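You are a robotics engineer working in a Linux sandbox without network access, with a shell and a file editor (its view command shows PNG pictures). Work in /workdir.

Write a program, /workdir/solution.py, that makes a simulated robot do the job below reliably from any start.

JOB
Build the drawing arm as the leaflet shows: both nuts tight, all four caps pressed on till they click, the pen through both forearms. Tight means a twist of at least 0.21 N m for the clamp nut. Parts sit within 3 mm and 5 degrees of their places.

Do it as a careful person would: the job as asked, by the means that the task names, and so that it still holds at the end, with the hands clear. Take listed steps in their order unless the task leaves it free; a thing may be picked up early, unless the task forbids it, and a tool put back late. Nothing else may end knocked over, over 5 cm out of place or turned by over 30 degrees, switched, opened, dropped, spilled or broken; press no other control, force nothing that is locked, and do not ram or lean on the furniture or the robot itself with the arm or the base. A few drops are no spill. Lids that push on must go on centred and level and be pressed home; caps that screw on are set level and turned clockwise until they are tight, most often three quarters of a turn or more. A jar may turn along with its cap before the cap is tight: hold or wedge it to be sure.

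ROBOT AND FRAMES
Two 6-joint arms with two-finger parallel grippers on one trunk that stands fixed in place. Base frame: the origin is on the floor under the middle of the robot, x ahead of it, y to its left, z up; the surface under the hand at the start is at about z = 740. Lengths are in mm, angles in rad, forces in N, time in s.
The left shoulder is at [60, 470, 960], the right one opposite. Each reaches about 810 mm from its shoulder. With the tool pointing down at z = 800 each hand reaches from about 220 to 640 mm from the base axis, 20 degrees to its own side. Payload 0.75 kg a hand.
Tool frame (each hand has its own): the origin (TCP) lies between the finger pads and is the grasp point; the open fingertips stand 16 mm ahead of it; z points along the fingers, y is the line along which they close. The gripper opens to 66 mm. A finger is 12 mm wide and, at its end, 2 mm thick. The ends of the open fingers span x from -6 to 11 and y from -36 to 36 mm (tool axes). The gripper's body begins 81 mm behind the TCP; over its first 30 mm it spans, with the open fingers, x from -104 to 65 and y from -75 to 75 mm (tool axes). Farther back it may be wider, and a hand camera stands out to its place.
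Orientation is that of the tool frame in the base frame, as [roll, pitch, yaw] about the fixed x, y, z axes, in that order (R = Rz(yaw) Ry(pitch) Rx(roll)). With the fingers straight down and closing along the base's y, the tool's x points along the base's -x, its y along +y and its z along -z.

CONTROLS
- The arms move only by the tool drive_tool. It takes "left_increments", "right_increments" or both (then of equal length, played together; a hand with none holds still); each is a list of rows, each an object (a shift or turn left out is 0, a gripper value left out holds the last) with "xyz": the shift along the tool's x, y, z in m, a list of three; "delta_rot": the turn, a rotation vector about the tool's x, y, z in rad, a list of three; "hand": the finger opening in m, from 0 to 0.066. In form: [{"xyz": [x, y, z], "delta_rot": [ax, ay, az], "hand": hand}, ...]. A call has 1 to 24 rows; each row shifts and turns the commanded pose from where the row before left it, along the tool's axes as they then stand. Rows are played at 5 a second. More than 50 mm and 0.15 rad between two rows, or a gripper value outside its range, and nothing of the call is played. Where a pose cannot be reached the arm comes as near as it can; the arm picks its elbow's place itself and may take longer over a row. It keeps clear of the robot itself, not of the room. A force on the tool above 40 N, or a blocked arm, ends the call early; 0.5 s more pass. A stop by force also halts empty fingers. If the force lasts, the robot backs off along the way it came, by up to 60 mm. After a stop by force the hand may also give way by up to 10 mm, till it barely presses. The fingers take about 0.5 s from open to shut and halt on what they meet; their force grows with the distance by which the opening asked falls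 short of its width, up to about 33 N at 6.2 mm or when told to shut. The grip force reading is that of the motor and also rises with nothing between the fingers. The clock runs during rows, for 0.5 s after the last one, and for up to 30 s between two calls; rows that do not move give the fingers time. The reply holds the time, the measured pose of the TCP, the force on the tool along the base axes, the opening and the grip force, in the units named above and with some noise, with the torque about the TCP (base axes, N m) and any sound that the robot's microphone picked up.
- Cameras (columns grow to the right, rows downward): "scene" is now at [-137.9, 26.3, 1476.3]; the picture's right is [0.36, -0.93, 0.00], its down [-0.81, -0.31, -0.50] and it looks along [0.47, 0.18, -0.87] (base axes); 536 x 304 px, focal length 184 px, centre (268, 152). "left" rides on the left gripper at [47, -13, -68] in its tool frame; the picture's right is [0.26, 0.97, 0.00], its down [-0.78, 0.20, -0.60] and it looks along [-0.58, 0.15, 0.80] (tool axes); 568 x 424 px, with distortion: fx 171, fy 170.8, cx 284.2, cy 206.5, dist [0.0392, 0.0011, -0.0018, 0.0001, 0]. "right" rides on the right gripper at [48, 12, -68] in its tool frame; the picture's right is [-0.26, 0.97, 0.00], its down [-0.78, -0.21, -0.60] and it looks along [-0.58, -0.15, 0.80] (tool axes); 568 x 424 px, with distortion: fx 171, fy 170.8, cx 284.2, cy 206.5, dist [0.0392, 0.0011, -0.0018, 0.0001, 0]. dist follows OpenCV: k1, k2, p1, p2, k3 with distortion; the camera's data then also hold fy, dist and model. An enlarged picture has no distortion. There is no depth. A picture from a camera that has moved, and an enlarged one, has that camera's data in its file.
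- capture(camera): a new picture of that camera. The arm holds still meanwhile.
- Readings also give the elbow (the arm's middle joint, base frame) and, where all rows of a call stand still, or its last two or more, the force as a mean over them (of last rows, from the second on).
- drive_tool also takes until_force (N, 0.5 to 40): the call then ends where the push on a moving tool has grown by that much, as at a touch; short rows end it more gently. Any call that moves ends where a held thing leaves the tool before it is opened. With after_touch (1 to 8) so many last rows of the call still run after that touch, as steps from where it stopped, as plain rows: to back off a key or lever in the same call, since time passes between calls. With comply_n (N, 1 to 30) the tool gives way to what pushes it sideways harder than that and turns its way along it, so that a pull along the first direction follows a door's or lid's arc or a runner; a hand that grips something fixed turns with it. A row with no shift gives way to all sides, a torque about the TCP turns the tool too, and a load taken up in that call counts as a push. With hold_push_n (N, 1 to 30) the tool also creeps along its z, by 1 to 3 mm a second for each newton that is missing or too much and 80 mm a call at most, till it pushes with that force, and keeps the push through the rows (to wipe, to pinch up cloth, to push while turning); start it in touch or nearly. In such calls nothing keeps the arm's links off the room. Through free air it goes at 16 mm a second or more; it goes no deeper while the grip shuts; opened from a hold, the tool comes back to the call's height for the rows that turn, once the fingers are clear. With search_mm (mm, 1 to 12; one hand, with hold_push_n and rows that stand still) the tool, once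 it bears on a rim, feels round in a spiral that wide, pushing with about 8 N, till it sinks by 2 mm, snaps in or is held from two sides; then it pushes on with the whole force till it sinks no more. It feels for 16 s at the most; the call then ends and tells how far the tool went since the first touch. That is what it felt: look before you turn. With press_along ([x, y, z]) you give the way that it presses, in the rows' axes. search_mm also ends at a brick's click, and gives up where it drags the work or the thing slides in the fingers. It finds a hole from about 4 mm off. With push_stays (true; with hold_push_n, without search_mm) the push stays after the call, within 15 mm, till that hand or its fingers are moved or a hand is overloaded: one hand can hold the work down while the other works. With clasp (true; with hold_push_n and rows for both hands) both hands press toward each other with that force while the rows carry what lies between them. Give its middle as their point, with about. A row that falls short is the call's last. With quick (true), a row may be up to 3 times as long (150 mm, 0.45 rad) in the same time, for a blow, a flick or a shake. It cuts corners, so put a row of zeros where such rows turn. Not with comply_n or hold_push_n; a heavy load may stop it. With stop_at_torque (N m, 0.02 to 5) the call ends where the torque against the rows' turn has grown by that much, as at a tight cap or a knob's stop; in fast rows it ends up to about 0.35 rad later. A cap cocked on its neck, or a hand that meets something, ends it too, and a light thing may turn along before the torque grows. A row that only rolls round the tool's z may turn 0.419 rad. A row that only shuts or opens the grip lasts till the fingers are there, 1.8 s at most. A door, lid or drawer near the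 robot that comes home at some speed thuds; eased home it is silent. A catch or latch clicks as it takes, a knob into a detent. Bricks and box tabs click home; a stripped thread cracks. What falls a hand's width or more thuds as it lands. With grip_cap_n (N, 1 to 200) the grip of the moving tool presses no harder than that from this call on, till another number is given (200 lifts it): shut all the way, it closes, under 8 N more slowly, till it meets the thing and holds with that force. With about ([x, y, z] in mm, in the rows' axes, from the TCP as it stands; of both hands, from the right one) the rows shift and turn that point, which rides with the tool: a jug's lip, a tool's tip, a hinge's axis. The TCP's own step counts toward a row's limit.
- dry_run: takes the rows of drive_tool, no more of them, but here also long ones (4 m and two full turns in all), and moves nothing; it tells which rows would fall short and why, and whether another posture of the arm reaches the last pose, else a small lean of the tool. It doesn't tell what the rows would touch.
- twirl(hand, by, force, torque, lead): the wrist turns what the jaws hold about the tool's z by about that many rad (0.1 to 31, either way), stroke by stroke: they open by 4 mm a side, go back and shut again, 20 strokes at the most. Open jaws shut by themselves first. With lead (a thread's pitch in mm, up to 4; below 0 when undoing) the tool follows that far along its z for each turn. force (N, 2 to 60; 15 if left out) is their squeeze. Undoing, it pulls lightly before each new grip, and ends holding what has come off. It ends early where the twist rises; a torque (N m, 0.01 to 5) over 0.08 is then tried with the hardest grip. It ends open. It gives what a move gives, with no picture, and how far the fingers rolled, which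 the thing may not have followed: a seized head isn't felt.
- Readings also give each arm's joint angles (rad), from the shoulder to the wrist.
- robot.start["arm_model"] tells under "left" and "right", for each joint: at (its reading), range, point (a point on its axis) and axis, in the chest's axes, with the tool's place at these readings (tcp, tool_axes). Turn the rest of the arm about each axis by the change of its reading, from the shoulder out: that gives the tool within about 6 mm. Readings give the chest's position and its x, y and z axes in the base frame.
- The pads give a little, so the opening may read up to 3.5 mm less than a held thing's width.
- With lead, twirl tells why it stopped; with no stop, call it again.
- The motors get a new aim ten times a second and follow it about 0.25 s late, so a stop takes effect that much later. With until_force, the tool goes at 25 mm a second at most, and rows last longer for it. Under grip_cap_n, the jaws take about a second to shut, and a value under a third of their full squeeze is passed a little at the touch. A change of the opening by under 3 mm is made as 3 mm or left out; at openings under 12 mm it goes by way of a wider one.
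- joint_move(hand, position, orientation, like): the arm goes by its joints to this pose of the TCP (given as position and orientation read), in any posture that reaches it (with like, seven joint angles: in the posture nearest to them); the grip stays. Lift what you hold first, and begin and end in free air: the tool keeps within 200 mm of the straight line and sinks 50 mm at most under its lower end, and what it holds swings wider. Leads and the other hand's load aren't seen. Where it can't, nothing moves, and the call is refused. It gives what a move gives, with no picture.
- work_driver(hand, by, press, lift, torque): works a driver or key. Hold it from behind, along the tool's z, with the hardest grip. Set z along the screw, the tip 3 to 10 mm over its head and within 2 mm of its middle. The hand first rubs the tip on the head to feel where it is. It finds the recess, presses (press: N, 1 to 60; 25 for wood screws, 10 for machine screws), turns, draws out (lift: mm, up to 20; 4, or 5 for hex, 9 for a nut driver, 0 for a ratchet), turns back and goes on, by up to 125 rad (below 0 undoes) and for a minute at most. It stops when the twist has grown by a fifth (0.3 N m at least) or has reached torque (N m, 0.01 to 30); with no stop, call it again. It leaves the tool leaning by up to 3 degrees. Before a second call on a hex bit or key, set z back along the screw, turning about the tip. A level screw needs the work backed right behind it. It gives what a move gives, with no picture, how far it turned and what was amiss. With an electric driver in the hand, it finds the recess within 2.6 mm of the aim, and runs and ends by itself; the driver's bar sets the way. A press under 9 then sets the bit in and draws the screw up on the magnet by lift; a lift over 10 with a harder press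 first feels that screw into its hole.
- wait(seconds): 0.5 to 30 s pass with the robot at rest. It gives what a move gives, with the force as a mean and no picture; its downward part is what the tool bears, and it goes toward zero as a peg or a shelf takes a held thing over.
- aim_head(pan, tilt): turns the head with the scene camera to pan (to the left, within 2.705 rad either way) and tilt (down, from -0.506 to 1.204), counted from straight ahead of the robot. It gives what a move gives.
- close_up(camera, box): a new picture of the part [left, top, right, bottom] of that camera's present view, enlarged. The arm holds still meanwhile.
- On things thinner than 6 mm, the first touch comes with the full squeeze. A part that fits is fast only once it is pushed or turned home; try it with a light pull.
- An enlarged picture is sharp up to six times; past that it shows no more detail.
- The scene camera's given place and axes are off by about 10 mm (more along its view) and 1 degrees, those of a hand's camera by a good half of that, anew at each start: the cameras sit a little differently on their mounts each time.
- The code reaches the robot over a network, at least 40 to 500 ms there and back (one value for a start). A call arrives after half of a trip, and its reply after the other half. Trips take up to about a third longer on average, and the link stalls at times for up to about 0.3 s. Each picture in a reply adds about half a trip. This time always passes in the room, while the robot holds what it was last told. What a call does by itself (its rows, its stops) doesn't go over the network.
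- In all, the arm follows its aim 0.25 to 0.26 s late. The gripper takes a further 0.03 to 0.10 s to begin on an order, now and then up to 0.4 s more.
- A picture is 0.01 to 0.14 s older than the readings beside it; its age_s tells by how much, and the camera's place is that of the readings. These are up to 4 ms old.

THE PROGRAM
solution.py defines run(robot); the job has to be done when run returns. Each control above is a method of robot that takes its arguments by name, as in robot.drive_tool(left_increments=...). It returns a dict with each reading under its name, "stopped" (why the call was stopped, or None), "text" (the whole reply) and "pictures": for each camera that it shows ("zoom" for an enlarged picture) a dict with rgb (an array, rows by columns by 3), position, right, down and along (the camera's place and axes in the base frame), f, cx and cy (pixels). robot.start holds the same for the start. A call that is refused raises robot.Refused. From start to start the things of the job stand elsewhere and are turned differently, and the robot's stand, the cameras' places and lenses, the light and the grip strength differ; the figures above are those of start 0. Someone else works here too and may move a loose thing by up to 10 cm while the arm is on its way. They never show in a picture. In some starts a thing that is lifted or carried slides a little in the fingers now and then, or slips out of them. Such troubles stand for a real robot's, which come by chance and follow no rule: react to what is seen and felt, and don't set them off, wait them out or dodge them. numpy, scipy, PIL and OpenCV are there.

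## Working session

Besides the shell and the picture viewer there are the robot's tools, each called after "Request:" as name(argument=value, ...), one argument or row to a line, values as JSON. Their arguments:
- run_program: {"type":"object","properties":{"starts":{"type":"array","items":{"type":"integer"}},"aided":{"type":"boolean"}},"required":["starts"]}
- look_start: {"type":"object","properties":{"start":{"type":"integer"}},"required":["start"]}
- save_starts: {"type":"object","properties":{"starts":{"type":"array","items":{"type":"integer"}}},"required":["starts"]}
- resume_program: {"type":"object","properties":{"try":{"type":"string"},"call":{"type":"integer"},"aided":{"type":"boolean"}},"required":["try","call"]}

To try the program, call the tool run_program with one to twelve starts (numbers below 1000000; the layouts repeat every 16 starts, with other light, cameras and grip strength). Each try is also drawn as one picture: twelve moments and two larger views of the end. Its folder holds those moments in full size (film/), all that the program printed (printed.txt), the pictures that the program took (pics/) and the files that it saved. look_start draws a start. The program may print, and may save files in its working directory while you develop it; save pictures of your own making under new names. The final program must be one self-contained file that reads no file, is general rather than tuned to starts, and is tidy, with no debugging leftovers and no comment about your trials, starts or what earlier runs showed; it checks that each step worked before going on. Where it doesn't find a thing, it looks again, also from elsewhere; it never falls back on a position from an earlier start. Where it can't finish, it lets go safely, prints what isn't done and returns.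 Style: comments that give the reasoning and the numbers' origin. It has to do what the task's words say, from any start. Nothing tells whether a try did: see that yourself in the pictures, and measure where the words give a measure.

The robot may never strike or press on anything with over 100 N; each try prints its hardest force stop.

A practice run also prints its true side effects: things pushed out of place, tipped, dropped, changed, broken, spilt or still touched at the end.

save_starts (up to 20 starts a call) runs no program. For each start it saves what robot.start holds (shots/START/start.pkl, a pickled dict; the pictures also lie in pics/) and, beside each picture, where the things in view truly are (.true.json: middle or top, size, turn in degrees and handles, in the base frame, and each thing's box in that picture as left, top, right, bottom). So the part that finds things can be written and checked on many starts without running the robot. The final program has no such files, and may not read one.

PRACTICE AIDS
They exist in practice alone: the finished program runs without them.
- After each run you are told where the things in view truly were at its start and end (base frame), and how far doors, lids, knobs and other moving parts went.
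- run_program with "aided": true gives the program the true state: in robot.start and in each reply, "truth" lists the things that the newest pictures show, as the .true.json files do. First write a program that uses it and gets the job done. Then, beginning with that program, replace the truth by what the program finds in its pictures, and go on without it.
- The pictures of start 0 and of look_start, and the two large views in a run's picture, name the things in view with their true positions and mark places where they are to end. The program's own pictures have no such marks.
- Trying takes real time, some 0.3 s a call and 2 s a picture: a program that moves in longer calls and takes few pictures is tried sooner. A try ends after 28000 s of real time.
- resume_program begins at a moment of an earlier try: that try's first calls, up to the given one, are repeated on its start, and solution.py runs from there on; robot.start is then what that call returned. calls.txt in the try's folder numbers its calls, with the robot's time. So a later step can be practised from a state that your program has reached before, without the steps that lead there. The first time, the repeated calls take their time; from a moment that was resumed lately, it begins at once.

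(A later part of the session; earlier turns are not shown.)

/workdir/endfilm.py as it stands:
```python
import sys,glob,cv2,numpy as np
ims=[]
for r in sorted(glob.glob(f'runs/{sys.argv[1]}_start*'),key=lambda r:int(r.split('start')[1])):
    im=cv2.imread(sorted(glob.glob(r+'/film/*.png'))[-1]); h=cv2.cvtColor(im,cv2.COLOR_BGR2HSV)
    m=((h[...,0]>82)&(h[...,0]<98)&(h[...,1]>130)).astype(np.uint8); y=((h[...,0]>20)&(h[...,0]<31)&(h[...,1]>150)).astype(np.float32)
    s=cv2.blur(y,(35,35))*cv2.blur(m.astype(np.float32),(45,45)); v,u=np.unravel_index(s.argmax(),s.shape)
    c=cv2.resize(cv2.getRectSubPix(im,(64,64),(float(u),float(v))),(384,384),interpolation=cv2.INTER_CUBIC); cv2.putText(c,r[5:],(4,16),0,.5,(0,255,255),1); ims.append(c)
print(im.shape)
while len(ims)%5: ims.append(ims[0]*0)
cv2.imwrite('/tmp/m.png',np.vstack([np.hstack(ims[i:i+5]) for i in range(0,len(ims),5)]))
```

Request:
run_program(
  starts=[115,116,117,118,119,120,121,122,123,124],
)

```text
start 115: the program ran to its end; ended at 2050 s after 967 calls; force stops 0; side effects: none; picture: runs/036_start115/film.png
truly, at the start (base frame, mm): drawing slate middle [415.0, 150.0, 761.0], turned -90.0 degrees; servo motor middle [553.0, 158.0, 780.0], turned -152.0 degrees; upper arm middle [535.0, 247.0, 768.0], turned -90.0 degrees; spacer ring middle [317.0, -227.0, 745.0], turned -12.0 degrees; footed forearm middle [615.0, 231.0, 775.0], turned -90.0 degrees; servo motor middle [419.0, -283.0, 780.0], turned -115.0 degrees; upper arm middle [480.0, 247.0, 768.0], turned -90.0 degrees; spacer ring middle [470.0, -400.0, 755.0], turned -90.0 degrees; plain forearm middle [545.0, -354.0, 763.0], turned -90.0 degrees; clamp bar middle [625.0, -340.0, 762.0], turned -90.0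 degrees; felt pen middle [624.0, -470.0, 802.0], turned -90.0 degrees; shaft cap middle [363.0, 178.0, 756.0], turned 0.0 degrees; elbow cap middle [447.0, -559.0, 746.0], turned 5.0 degrees; clamp nut middle [612.0, 60.0, 757.0], turned -173.0 degrees; shaft cap middle [483.0, 33.0, 756.0], turned 125.0 degrees; elbow cap middle [322.0, -452.0, 747.0], turned -89.0 degrees
truly, at the end (base frame, mm): drawing slate middle [328.0, -16.0, 763.0], turned -89.0 degrees; servo motor middle [457.0, 16.0, 790.0], turned -89.0 degrees; upper arm middle [424.0, 39.0, 815.0], turned 135.0 degrees; spacer ring middle [401.0, 62.0, 820.0], turned -115.0 degrees; footed forearm middle [365.0, 22.0, 791.0], turned -131.0 degrees; servo motor middle [458.0, -44.0, 790.0], turned -88.0 degrees; upper arm middle [426.0, -68.0, 815.0], turned -133.0 degrees; spacer ring middle [404.0, -92.0, 809.0], turned 96.0 degrees; plain forearm middle [367.0, -54.0, 821.0], turned 133.0 degrees; clamp bar middle [470.0, -13.0, 800.0], turned -89.0 degrees; felt pen middle [331.0, -16.0, 818.0], turned -123.0 degrees; shaft cap middle [448.0, -44.0, 819.0], turned -117.0 degrees; elbow cap middle [404.0, -93.0, 831.0], turned 72.0 degrees; clamp nut middle [470.0, 44.0, 810.0], turned -5.0 degrees; shaft cap middle [447.0, 16.0, 819.0], turned 176.0 degrees; clamp nut middle [472.0, -70.0, 811.0], turned -49.0 degrees
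Could not fit the right upper arm: the upper arm is not in the hand as it should be.
Could not fit the right upper arm: the left arm was stopped: stopped in row 4 (left hand): the held thing left the tool; the commanded pose is now the measured one.
The drawing arm is built.

start 116: the program ran to its end; ended at 2624 s after 1236 calls; force stops 0; side effects: none; picture: runs/036_start116/film.png
truly, at the start (base frame, mm): drawing slate middle [415.0, 200.0, 761.0], turned -90.0 degrees; servo motor middle [488.0, 89.0, 780.0], turned -90.0 degrees; upper arm middle [535.0, 297.0, 768.0], turned -90.0 degrees; spacer ring middle [505.0, -199.0, 755.0], turned -91.0 degrees; footed forearm middle [615.0, 281.0, 775.0], turned -90.0 degrees; servo motor middle [284.0, -221.0, 750.0], turned -167.0 degrees; upper arm middle [480.0, 297.0, 768.0], turned -90.0 degrees; spacer ring middle [470.0, -350.0, 755.0], turned -90.0 degrees; plain forearm middle [545.0, -304.0, 763.0], turned -90.0 degrees; clamp bar middle [625.0, -290.0, 762.0], turned -90.0 degrees; felt pen middle [624.0, -420.0, 802.0], turned -90.0 degrees; shaft cap middle [519.0, 209.0, 756.0], turned -172.0 degrees; clamp nut middle [562.0, 112.0, 757.0], turned -42.0 degrees; shaft cap middle [382.0, 84.0, 756.0], turned 67.0 degrees; elbow cap middle [457.0, -531.0, 746.0], turned 100.0 degrees; clamp nut middle [545.0, -420.0, 757.0], turned -90.0 degrees
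truly, at the end (base frame, mm): drawing slate middle [353.0, -10.0, 763.0], turned -90.0 degrees; servo motor middle [482.0, 20.0, 790.0], turned -90.0 degrees; upper arm middle [448.0, -64.0, 815.0], turned -134.0 degrees; spacer ring middle [427.0, 68.0, 820.0], turned -157.0 degrees; footed forearm middle [391.0, 28.0, 791.0], turned -133.0 degrees; servo motor middle [481.0, -40.0, 790.0], turned -90.0 degrees; upper arm middle [450.0, 44.0, 815.0], turned 133.0 degrees; spacer ring middle [426.0, -87.0, 809.0], turned -4.0 degrees; plain forearm middle [390.0, -47.0, 820.0], turned 131.0 degrees; clamp bar middle [496.0, -10.0, 800.0], turned -91.0 degrees; felt pen middle [356.0, -9.0, 818.0], turned -113.0 degrees; shaft cap middle [471.0, -40.0, 819.0], turned -113.0 degrees; clamp nut middle [496.0, 46.0, 811.0], turned -48.0 degrees; shaft cap middle [472.0, 20.0, 819.0], turned -25.0 degrees; elbow cap middle [426.0, -88.0, 831.0], turned 24.0 degrees; clamp nut middle [495.0, -68.0, 810.0], turned -121.0 degrees
Could not fit the right servo: the right servo does not go on.
Could not fit the right upper arm: the right upper arm is not in its place.
The drawing arm is built.

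start 117: the program ran to its end; ended at 2399 s after 1103 calls; force stops 0; side effects: none; picture: runs/036_start117/film.png
truly, at the start (base frame, mm): drawing slate middle [365.0, 200.0, 761.0], turned -90.0 degrees; servo motor middle [435.0, 134.0, 780.0], turned 94.0 degrees; upper arm middle [485.0, 297.0, 768.0], turned -90.0 degrees; spacer ring middle [268.0, -17.0, 748.0], turned 100.0 degrees; footed forearm middle [565.0, 281.0, 775.0], turned -90.0 degrees; servo motor middle [424.0, -219.0, 780.0], turned 158.0 degrees; upper arm middle [430.0, 297.0, 768.0], turned -90.0 degrees; plain forearm middle [495.0, -304.0, 763.0], turned -90.0 degrees; clamp bar middle [575.0, -290.0, 762.0], turned -90.0 degrees; felt pen middle [574.0, -420.0, 802.0], turned -90.0 degrees; shaft cap middle [339.0, 87.0, 756.0], turned -58.0 degrees; clamp nut middle [582.0, 189.0, 757.0], turned -174.0 degrees; shaft cap middle [457.0, 224.0, 756.0], turned -134.0 degrees; elbow cap middle [403.0, -534.0, 746.0], turned 145.0 degrees; clamp nut middle [495.0, -420.0, 757.0], turned -90.0 degrees; plotter base middle [473.0, -50.0, 784.0], turned -90.0 degrees
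truly, at the end (base frame, mm): drawing slate middle [322.0, 4.0, 763.0], turned -92.0 degrees; servo motor middle [452.0, 30.0, 790.0], turned -92.0 degrees; upper arm middle [416.0, -52.0, 815.0], turned -136.0 degrees; footed forearm middle [361.0, 41.0, 791.0], turned -136.0 degrees; servo motor middle [450.0, -30.0, 790.0], turned -91.0 degrees; upper arm middle [420.0, 55.0, 815.0], turned 131.0 degrees; spacer ring middle [392.0, -74.0, 809.0], turned -86.0 degrees; plain forearm middle [358.0, -34.0, 821.0], turned 130.0 degrees; clamp bar middle [464.0, 1.0, 800.0], turned -92.0 degrees; felt pen middle [324.0, 6.0, 818.0], turned -114.0 degrees; shaft cap middle [440.0, -29.0, 819.0], turned 156.0 degrees; clamp nut middle [466.0, 57.0, 810.0], turned 119.0 degrees; shaft cap middle [442.0, 30.0, 819.0], turned -23.0 degrees; clamp nut middle [463.0, -57.0, 811.0], turned -80.0 degrees
Could not bring the base within reach: no way was found to take the ring.
Could not bring the base within reach: no way was found to take the ring.
Could not bring the base within reach: the ring is not where it was.
Could not bring the base within reach: the ring is not where it was.
Could not fit the slate: the left arm was stopped: stopped in row 8 (left hand): the held thing left the tool; the commanded pose is now the measured one.
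Could not fit the pen: the pen is not through both forearms.
Could not fit the pen: the pen is not through both forearms.
The drawing arm is built.

start 118: the program ran to its end; ended at 2045 s after 967 calls; force stops 0; side effects: none; picture: runs/036_start118/film.png
truly, at the start (base frame, mm): drawing slate middle [365.0, 300.0, 761.0], turned -90.0 degrees; servo motor middle [239.0, 164.0, 750.0], turned -22.0 degrees; upper arm middle [485.0, 397.0, 768.0], turned -90.0 degrees; spacer ring middle [296.0, -42.0, 755.0], turned -39.0 degrees; footed forearm middle [565.0, 381.0, 775.0], turned -90.0 degrees; servo motor middle [414.0, 190.0, 780.0], turned 110.0 degrees; upper arm middle [430.0, 397.0, 768.0], turned -90.0 degrees; spacer ring middle [420.0, -250.0, 755.0], turned -90.0 degrees; plain forearm middle [495.0, -204.0, 763.0], turned -90.0 degrees; clamp bar middle [575.0, -190.0, 762.0], turned -90.0 degrees; felt pen middle [574.0, -320.0, 802.0], turned -90.0 degrees; shaft cap middle [332.0, 216.0, 756.0], turned 61.0 degrees; elbow cap middle [372.0, -407.0, 746.0], turned -102.0 degrees; clamp nut middle [620.0, -71.0, 757.0], turned 167.0 degrees; shaft cap middle [273.0, 18.0, 746.0], turned -70.0 degrees; elbow cap middle [522.0, -428.0, 746.0], turned 85.0 degrees
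truly, at the end (base frame, mm): drawing slate middle [323.0, 7.0, 763.0], turned -93.0 degrees; servo motor middle [451.0, -30.0, 790.0], turned -93.0 degrees; upper arm middle [417.0, -52.0, 815.0], turned -137.0 degrees; spacer ring middle [399.0, 78.0, 820.0], turned -96.0 degrees; footed forearm middle [360.0, 40.0, 790.0], turned -136.0 degrees; servo motor middle [454.0, 30.0, 790.0], turned -93.0 degrees; upper arm middle [421.0, 54.0, 815.0], turned 133.0 degrees; spacer ring middle [393.0, -74.0, 809.0], turned -67.0 degrees; plain forearm middle [358.0, -34.0, 821.0], turned 132.0 degrees; clamp bar middle [465.0, 0.0, 800.0], turned -93.0 degrees; felt pen middle [324.0, 4.0, 818.0], turned 22.0 degrees; shaft cap middle [444.0, 30.0, 819.0], turned -175.0 degrees; shaft cap middle [441.0, -29.0, 819.0], turned 39.0 degrees; elbow cap middle [393.0, -74.0, 832.0], turned -168.0 degrees; clamp nut middle [463.0, -58.0, 811.0], turned 35.0 degrees; teal t-shirt middle [650.0, -539.0, 775.0], its own corners (two of the hem, then the upper outer ends) [[655.0, -458.0, 742.0], [673.0, -534.0, 741.0], [552.0, -555.0, 741.0], [723.0, -478.0, 743.0]], the middle of its top edge [598.0, -631.0, 742.0], 17% lying open
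Could not fit the right upper arm: the right upper arm is not in its place.
The drawing arm is built.

start 119: the program ran to its end; ended at 2026 s after 942 calls; force stops 0; side effects: none; picture: runs/036_start119/film.png
truly, at the start (base frame, mm): drawing slate middle [415.0, 250.0, 761.0], turned -90.0 degrees; servo motor middle [456.0, 150.0, 780.0], turned -118.0 degrees; upper arm middle [535.0, 347.0, 768.0], turned -90.0 degrees; spacer ring middle [514.0, -156.0, 755.0], turned -3.0 degrees; footed forearm middle [615.0, 331.0, 775.0], turned -90.0 degrees; servo motor middle [345.0, -142.0, 780.0], turned 44.0 degrees; upper arm middle [480.0, 347.0, 768.0], turned -90.0 degrees; spacer ring middle [564.0, -459.0, 745.0], turned 87.0 degrees; plain forearm middle [545.0, -254.0, 763.0], turned -90.0 degrees; clamp bar middle [625.0, -240.0, 762.0], turned -90.0 degrees; felt pen middle [624.0, -370.0, 802.0], turned -90.0 degrees; shaft cap middle [358.0, 135.0, 756.0], turned -33.0 degrees; elbow cap middle [475.0, -493.0, 746.0], turned 84.0 degrees; clamp nut middle [634.0, 134.0, 757.0], turned -134.0 degrees; shaft cap middle [377.0, -31.0, 756.0], turned -65.0 degrees; elbow cap middle [359.0, -454.0, 746.0], turned -44.0 degrees
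truly, at the end (base frame, mm): drawing slate middle [325.0, 7.0, 763.0], turned -92.0 degrees; servo motor middle [454.0, 32.0, 790.0], turned -91.0 degrees; upper arm middle [419.0, -50.0, 815.0], turned -136.0 degrees; footed forearm middle [360.0, 41.0, 790.0], turned -136.0 degrees; servo motor middle [452.0, -27.0, 790.0], turned -92.0 degrees; upper arm middle [421.0, 56.0, 815.0], turned 135.0 degrees; spacer ring middle [395.0, -72.0, 809.0], turned -128.0 degrees; plain forearm middle [359.0, -33.0, 820.0], turned 133.0 degrees; clamp bar middle [468.0, 3.0, 800.0], turned -92.0 degrees; felt pen middle [324.0, 5.0, 818.0], turned -109.0 degrees; shaft cap middle [445.0, 32.0, 819.0], turned 113.0 degrees; clamp nut middle [469.0, 59.0, 811.0], turned -132.0 degrees; shaft cap middle [442.0, -27.0, 819.0], turned -34.0 degrees; clamp nut middle [466.0, -55.0, 810.0], turned -81.0 degrees
The drawing arm is built.

start 120: the program ran to its end; ended at 1753 s after 897 calls; force stops 0; side effects: none; picture: runs/036_start120/film.png
truly, at the start (base frame, mm): drawing slate middle [365.0, 150.0, 761.0], turned -90.0 degrees; servo motor middle [295.0, 57.0, 780.0], turned -8.0 degrees; upper arm middle [485.0, 247.0, 768.0], turned -90.0 degrees; spacer ring middle [453.0, -335.0, 755.0], turned 115.0 degrees; footed forearm middle [565.0, 231.0, 775.0], turned -90.0 degrees; servo motor middle [419.0, -273.0, 780.0], turned 16.0 degrees; upper arm middle [430.0, 247.0, 768.0], turned -90.0 degrees; spacer ring middle [420.0, -400.0, 755.0], turned -90.0 degrees; plain forearm middle [495.0, -354.0, 763.0], turned -90.0 degrees; clamp bar middle [575.0, -340.0, 762.0], turned -90.0 degrees; felt pen middle [574.0, -470.0, 802.0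], turned -90.0 degrees; shaft cap middle [503.0, 98.0, 756.0], turned 26.0 degrees; elbow cap middle [355.0, -400.0, 756.0], turned -90.0 degrees; clamp nut middle [577.0, 136.0, 757.0], turned 89.0 degrees; shaft cap middle [485.0, 159.0, 756.0], turned 5.0 degrees; elbow cap middle [409.0, -556.0, 746.0], turned -25.0 degrees
truly, at the end (base frame, mm): drawing slate middle [328.0, -26.0, 763.0], turned -94.0 degrees; servo motor middle [458.0, -7.0, 790.0], turned -95.0 degrees; upper arm middle [419.0, -88.0, 815.0], turned -138.0 degrees; spacer ring middle [408.0, 45.0, 820.0], turned -99.0 degrees; footed forearm middle [367.0, 9.0, 790.0], turned -139.0 degrees; servo motor middle [454.0, -67.0, 790.0], turned -94.0 degrees; upper arm middle [428.0, 19.0, 815.0], turned 129.0 degrees; spacer ring middle [396.0, -110.0, 810.0], turned -39.0 degrees; plain forearm middle [364.0, -67.0, 821.0], turned 126.0 degrees; clamp bar middle [469.0, -38.0, 800.0], turned -95.0 degrees; felt pen middle [574.0, -471.0, 802.0], turned -90.0 degrees; shaft cap middle [444.0, -66.0, 819.0], turned -6.0 degrees; elbow cap middle [407.0, 45.0, 833.0], turned 156.0 degrees; clamp nut middle [475.0, 19.0, 810.0], turned -20.0 degrees; shaft cap middle [448.0, -6.0, 819.0], turned 88.0 degrees; elbow cap middle [409.0, -556.0, 746.0], turned -25.0 degrees
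Could not fit the left servo: the servo has turned in the hand.
Could not press the left elbow cap home: the left elbow cap is not where it was.
Could not press the left elbow cap home: the left elbow cap is not where it was.
Could not press the left elbow cap home: the left elbow cap is not where it was.
Could not press the left elbow cap home: the left elbow cap is not where it was.
Could not press the left elbow cap home: the left elbow cap is not where it was.
Could not press the left elbow cap home: the left elbow cap is not where it was.
Could not press the left elbow cap home: the left elbow cap is not where it was.
Could not press the left elbow cap home: the left elbow cap is not where it was.
Not done: press the left elbow cap home; fit the right elbow cap; press the right elbow cap home; line up the footed forearm; line up the plain forearm; fit the pen.

start 121: the program ran to its end; ended at 2144 s after 953 calls; force stops 0; side effects: none; picture: runs/036_start121/film.png
truly, at the start (base frame, mm): drawing slate middle [365.0, 300.0, 761.0], turned -90.0 degrees; servo motor middle [264.0, 106.0, 775.0], turned 129.0 degrees; upper arm middle [485.0, 397.0, 768.0], turned -90.0 degrees; spacer ring middle [447.0, -223.0, 755.0], turned -128.0 degrees; footed forearm middle [565.0, 381.0, 775.0], turned -90.0 degrees; servo motor middle [299.0, -192.0, 780.0], turned 139.0 degrees; upper arm middle [430.0, 397.0, 768.0], turned -90.0 degrees; spacer ring middle [510.0, -409.0, 745.0], turned -164.0 degrees; plain forearm middle [495.0, -204.0, 763.0], turned -90.0 degrees; clamp bar middle [575.0, -190.0, 762.0], turned -90.0 degrees; felt pen middle [574.0, -320.0, 802.0], turned -90.0 degrees; shaft cap middle [417.0, 177.0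, 756.0], turned 34.0 degrees; elbow cap middle [259.0, -298.0, 746.0], turned 32.0 degrees; clamp nut middle [520.0, 186.0, 757.0], turned 28.0 degrees; shaft cap middle [297.0, 266.0, 756.0], turned 108.0 degrees; elbow cap middle [353.0, -408.0, 746.0], turned 143.0 degrees
truly, at the end (base frame, mm): drawing slate middle [313.0, -1.0, 763.0], turned -91.0 degrees; servo motor middle [441.0, -33.0, 790.0], turned -91.0 degrees; upper arm middle [410.0, 52.0, 815.0], turned 132.0 degrees; spacer ring middle [389.0, 76.0, 820.0], turned 141.0 degrees; footed forearm middle [352.0, 37.0, 791.0], turned -134.0 degrees; servo motor middle [442.0, 27.0, 790.0], turned -91.0 degrees; upper arm middle [407.0, -56.0, 815.0], turned -135.0 degrees; spacer ring middle [384.0, -79.0, 809.0], turned 31.0 degrees; plain forearm middle [349.0, -38.0, 821.0], turned 131.0 degrees; clamp bar middle [454.0, -3.0, 800.0], turned -91.0 degrees; felt pen middle [315.0, 0.0, 818.0], turned -49.0 degrees; shaft cap middle [431.0, -33.0, 819.0], turned 130.0 degrees; elbow cap middle [388.0, 76.0, 832.0], turned -134.0 degrees; clamp nut middle [456.0, 54.0, 810.0], turned -167.0 degrees; shaft cap middle [432.0, 27.0, 819.0], turned -150.0 degrees; elbow cap middle [384.0, -79.0, 832.0], turned 172.0 degrees
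Could not fit the right servo: the right servo does not go on.
The drawing arm is built.

start 122: the program ran to its end; ended at 1936 s after 894 calls; force stops 0; side effects: none; picture: runs/036_start122/film.png
truly, at the start (base frame, mm): drawing slate middle [415.0, 250.0, 761.0], turned -90.0 degrees; servo motor middle [500.0, 145.0, 780.0], turned 49.0 degrees; upper arm middle [535.0, 347.0, 768.0], turned -90.0 degrees; spacer ring middle [451.0, -151.0, 755.0], turned 162.0 degrees; footed forearm middle [615.0, 331.0, 775.0], turned -90.0 degrees; servo motor middle [362.0, -238.0, 780.0], turned 116.0 degrees; upper arm middle [480.0, 347.0, 768.0], turned -90.0 degrees; spacer ring middle [470.0, -300.0, 755.0], turned -90.0 degrees; plain forearm middle [545.0, -254.0, 763.0], turned -90.0 degrees; clamp bar middle [625.0, -240.0, 762.0], turned -90.0 degrees; felt pen middle [624.0, -370.0, 802.0], turned -90.0 degrees; shaft cap middle [323.0, -33.0, 746.0], turned -16.0 degrees; elbow cap middle [320.0, -393.0, 746.0], turned 166.0 degrees; clamp nut middle [659.0, 205.0, 757.0], turned 92.0 degrees; shaft cap middle [323.0, 205.0, 746.0], turned -164.0 degrees; elbow cap middle [405.0, -350.0, 756.0], turned -90.0 degrees
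truly, at the end (base frame, mm): drawing slate middle [315.0, -2.0, 763.0], turned -88.0 degrees; servo motor middle [443.0, 31.0, 790.0], turned -88.0 degrees; upper arm middle [411.0, 55.0, 816.0], turned 133.0 degrees; spacer ring middle [388.0, 78.0, 821.0], turned 121.0 degrees; footed forearm middle [353.0, 39.0, 791.0], turned -131.0 degrees; servo motor middle [445.0, -29.0, 790.0], turned -88.0 degrees; upper arm middle [412.0, -53.0, 815.0], turned -133.0 degrees; spacer ring middle [390.0, -77.0, 809.0], turned -44.0 degrees; plain forearm middle [354.0, -38.0, 820.0], turned 133.0 degrees; clamp bar middle [457.0, 2.0, 800.0], turned -89.0 degrees; felt pen middle [319.0, 0.0, 818.0], turned -32.0 degrees; shaft cap middle [435.0, -29.0, 819.0], turned 122.0 degrees; clamp nut middle [456.0, 59.0, 810.0], turned 37.0 degrees; shaft cap middle [433.0, 31.0, 819.0], turned -14.0 degrees; clamp nut middle [459.0, -55.0, 811.0], turned 146.0 degrees
The drawing arm is built.

start 123: the program ran to its end; ended at 1948 s after 958 calls; force stops 0; side effects: none; picture: runs/036_start123/film.png
truly, at the start (base frame, mm): drawing slate middle [365.0, 300.0, 761.0], turned -90.0 degrees; servo motor middle [301.0, -13.0, 780.0], turned -87.0 degrees; upper arm middle [485.0, 397.0, 768.0], turned -90.0 degrees; spacer ring middle [421.0, -159.0, 755.0], turned -76.0 degrees; footed forearm middle [565.0, 381.0, 775.0], turned -90.0 degrees; servo motor middle [457.0, -84.0, 780.0], turned -10.0 degrees; upper arm middle [430.0, 397.0, 768.0], turned -90.0 degrees; spacer ring middle [420.0, -250.0, 755.0], turned -90.0 degrees; plain forearm middle [495.0, -204.0, 763.0], turned -90.0 degrees; clamp bar middle [575.0, -190.0, 762.0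], turned -90.0 degrees; felt pen middle [574.0, -320.0, 802.0], turned -90.0 degrees; shaft cap middle [305.0, 155.0, 756.0], turned -114.0 degrees; elbow cap middle [355.0, -250.0, 756.0], turned -90.0 degrees; clamp nut middle [635.0, 320.0, 757.0], turned 170.0 degrees; shaft cap middle [328.0, 62.0, 756.0], turned 132.0 degrees; elbow cap middle [326.0, -408.0, 746.0], turned -160.0 degrees
truly, at the end (base frame, mm): drawing slate middle [326.0, 9.0, 763.0], turned -91.0 degrees; servo motor middle [455.0, -21.0, 790.0], turned -91.0 degrees; upper arm middle [423.0, 63.0, 815.0], turned 133.0 degrees; footed forearm middle [364.0, 48.0, 791.0], turned -133.0 degrees; servo motor middle [455.0, 38.0, 790.0], turned -91.0 degrees; upper arm middle [422.0, -44.0, 815.0], turned -135.0 degrees; spacer ring middle [399.0, -68.0, 809.0], turned -63.0 degrees; plain forearm middle [363.0, -28.0, 821.0], turned 132.0 degrees; clamp bar middle [469.0, 9.0, 800.0], turned -91.0 degrees; felt pen middle [329.0, 11.0, 818.0], turned -69.0 degrees; shaft cap middle [445.0, -21.0, 819.0], turned 10.0 degrees; elbow cap middle [401.0, 87.0, 832.0], turned 159.0 degrees; clamp nut middle [468.0, -49.0, 811.0], turned 171.0 degrees; shaft cap middle [445.0, 38.0, 819.0], turned -1.0 degrees; elbow cap middle [398.0, -68.0, 832.0], turned 99.0 degrees; clamp nut middle [470.0, 65.0, 810.0], turned -130.0 degrees
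Could not fit the left nut: the fingers missed the nut.
Could not press the left elbow cap home: the left elbow cap is not where it was.
Could not press the left elbow cap home: the left elbow cap is not where it was.
Could not press the left elbow cap home: the left elbow cap is not where it was.
The drawing arm is built.

start 124: the program ran to its end; ended at 2967 s after 1346 calls; force stops 0; side effects: none; picture: runs/036_start124/film.png
truly, at the start (base frame, mm): drawing slate middle [315.0, 150.0, 761.0], turned -90.0 degrees; servo motor middle [408.0, 54.0, 780.0], turned -128.0 degrees; upper arm middle [435.0, 247.0, 768.0], turned -90.0 degrees; spacer ring middle [265.0, -250.0, 755.0], turned 60.0 degrees; footed forearm middle [515.0, 231.0, 775.0], turned -90.0 degrees; servo motor middle [282.0, -295.0, 780.0], turned 66.0 degrees; upper arm middle [380.0, 247.0, 768.0], turned -90.0 degrees; spacer ring middle [370.0, -400.0, 755.0], turned -90.0 degrees; plain forearm middle [445.0, -354.0, 763.0], turned -90.0 degrees; clamp bar middle [525.0, -340.0, 762.0], turned -90.0 degrees; felt pen middle [524.0, -470.0, 802.0], turned -90.0 degrees; shaft cap middle [312.0, 37.0, 756.0], turned 130.0 degrees; elbow cap middle [305.0, -400.0, 756.0], turned -90.0 degrees; clamp nut middle [497.0, 64.0, 757.0], turned -64.0 degrees; elbow cap middle [374.0, -558.0, 746.0], turned 37.0 degrees; clamp nut middle [445.0, -470.0, 757.0], turned -90.0 degrees
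truly, at the end (base frame, mm): drawing slate middle [361.0, -16.0, 763.0], turned -93.0 degrees; servo motor middle [492.0, 5.0, 790.0], turned -94.0 degrees; upper arm middle [454.0, -76.0, 815.0], turned -138.0 degrees; footed forearm middle [403.0, 20.0, 791.0], turned -136.0 degrees; servo motor middle [488.0, -54.0, 790.0], turned -93.0 degrees; upper arm middle [462.0, 31.0, 816.0], turned 129.0 degrees; spacer ring middle [430.0, -98.0, 809.0], turned 157.0 degrees; plain forearm middle [397.0, -56.0, 820.0], turned 128.0 degrees; clamp bar middle [505.0, -25.0, 800.0], turned -94.0 degrees; felt pen middle [365.0, -15.0, 818.0], turned 139.0 degrees; shaft cap middle [478.0, -54.0, 819.0], turned 15.0 degrees; clamp nut middle [508.0, 31.0, 811.0], turned 124.0 degrees; elbow cap middle [430.0, -98.0, 831.0], turned -52.0 degrees; clamp nut middle [501.0, -83.0, 810.0], turned -154.0 degrees
Could not tighten the right nut: the right nut is not tight.
Could not tighten the left nut: the left nut is not tight.
The drawing arm is built.
```

```bash
cd /workdir && timeout 60 python3 endfilm.py 036; ls runs/036_start124 | head
```

```text
(400, 640, 3)
calls.txt
film
film.png
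pics
printed.txt
solution.py
```

View /tmp/m.png

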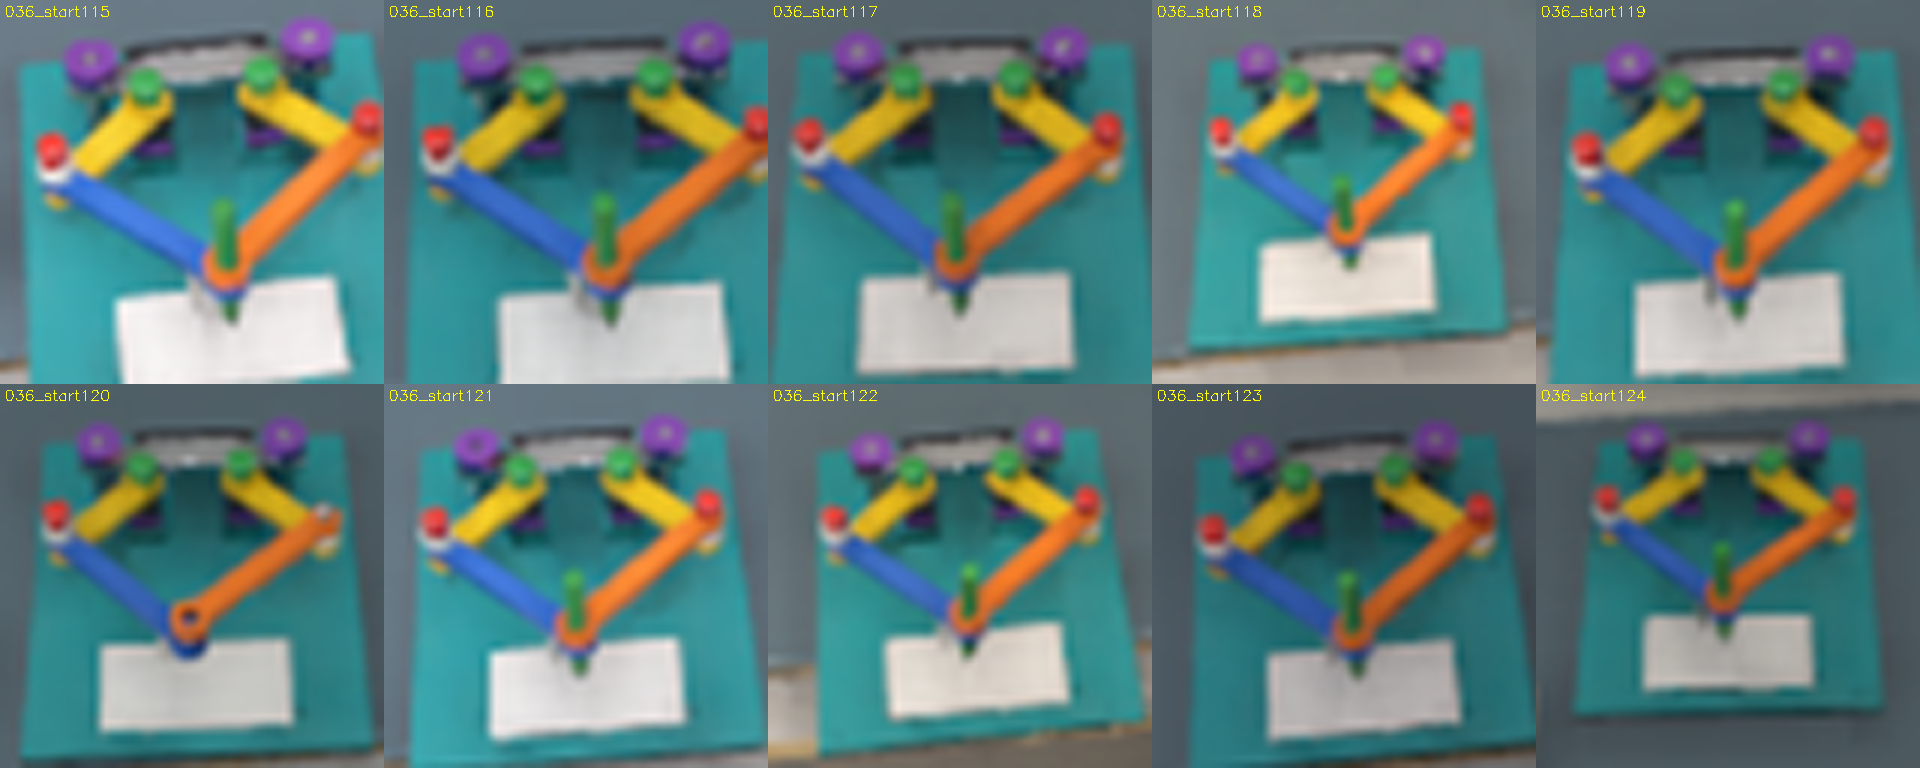

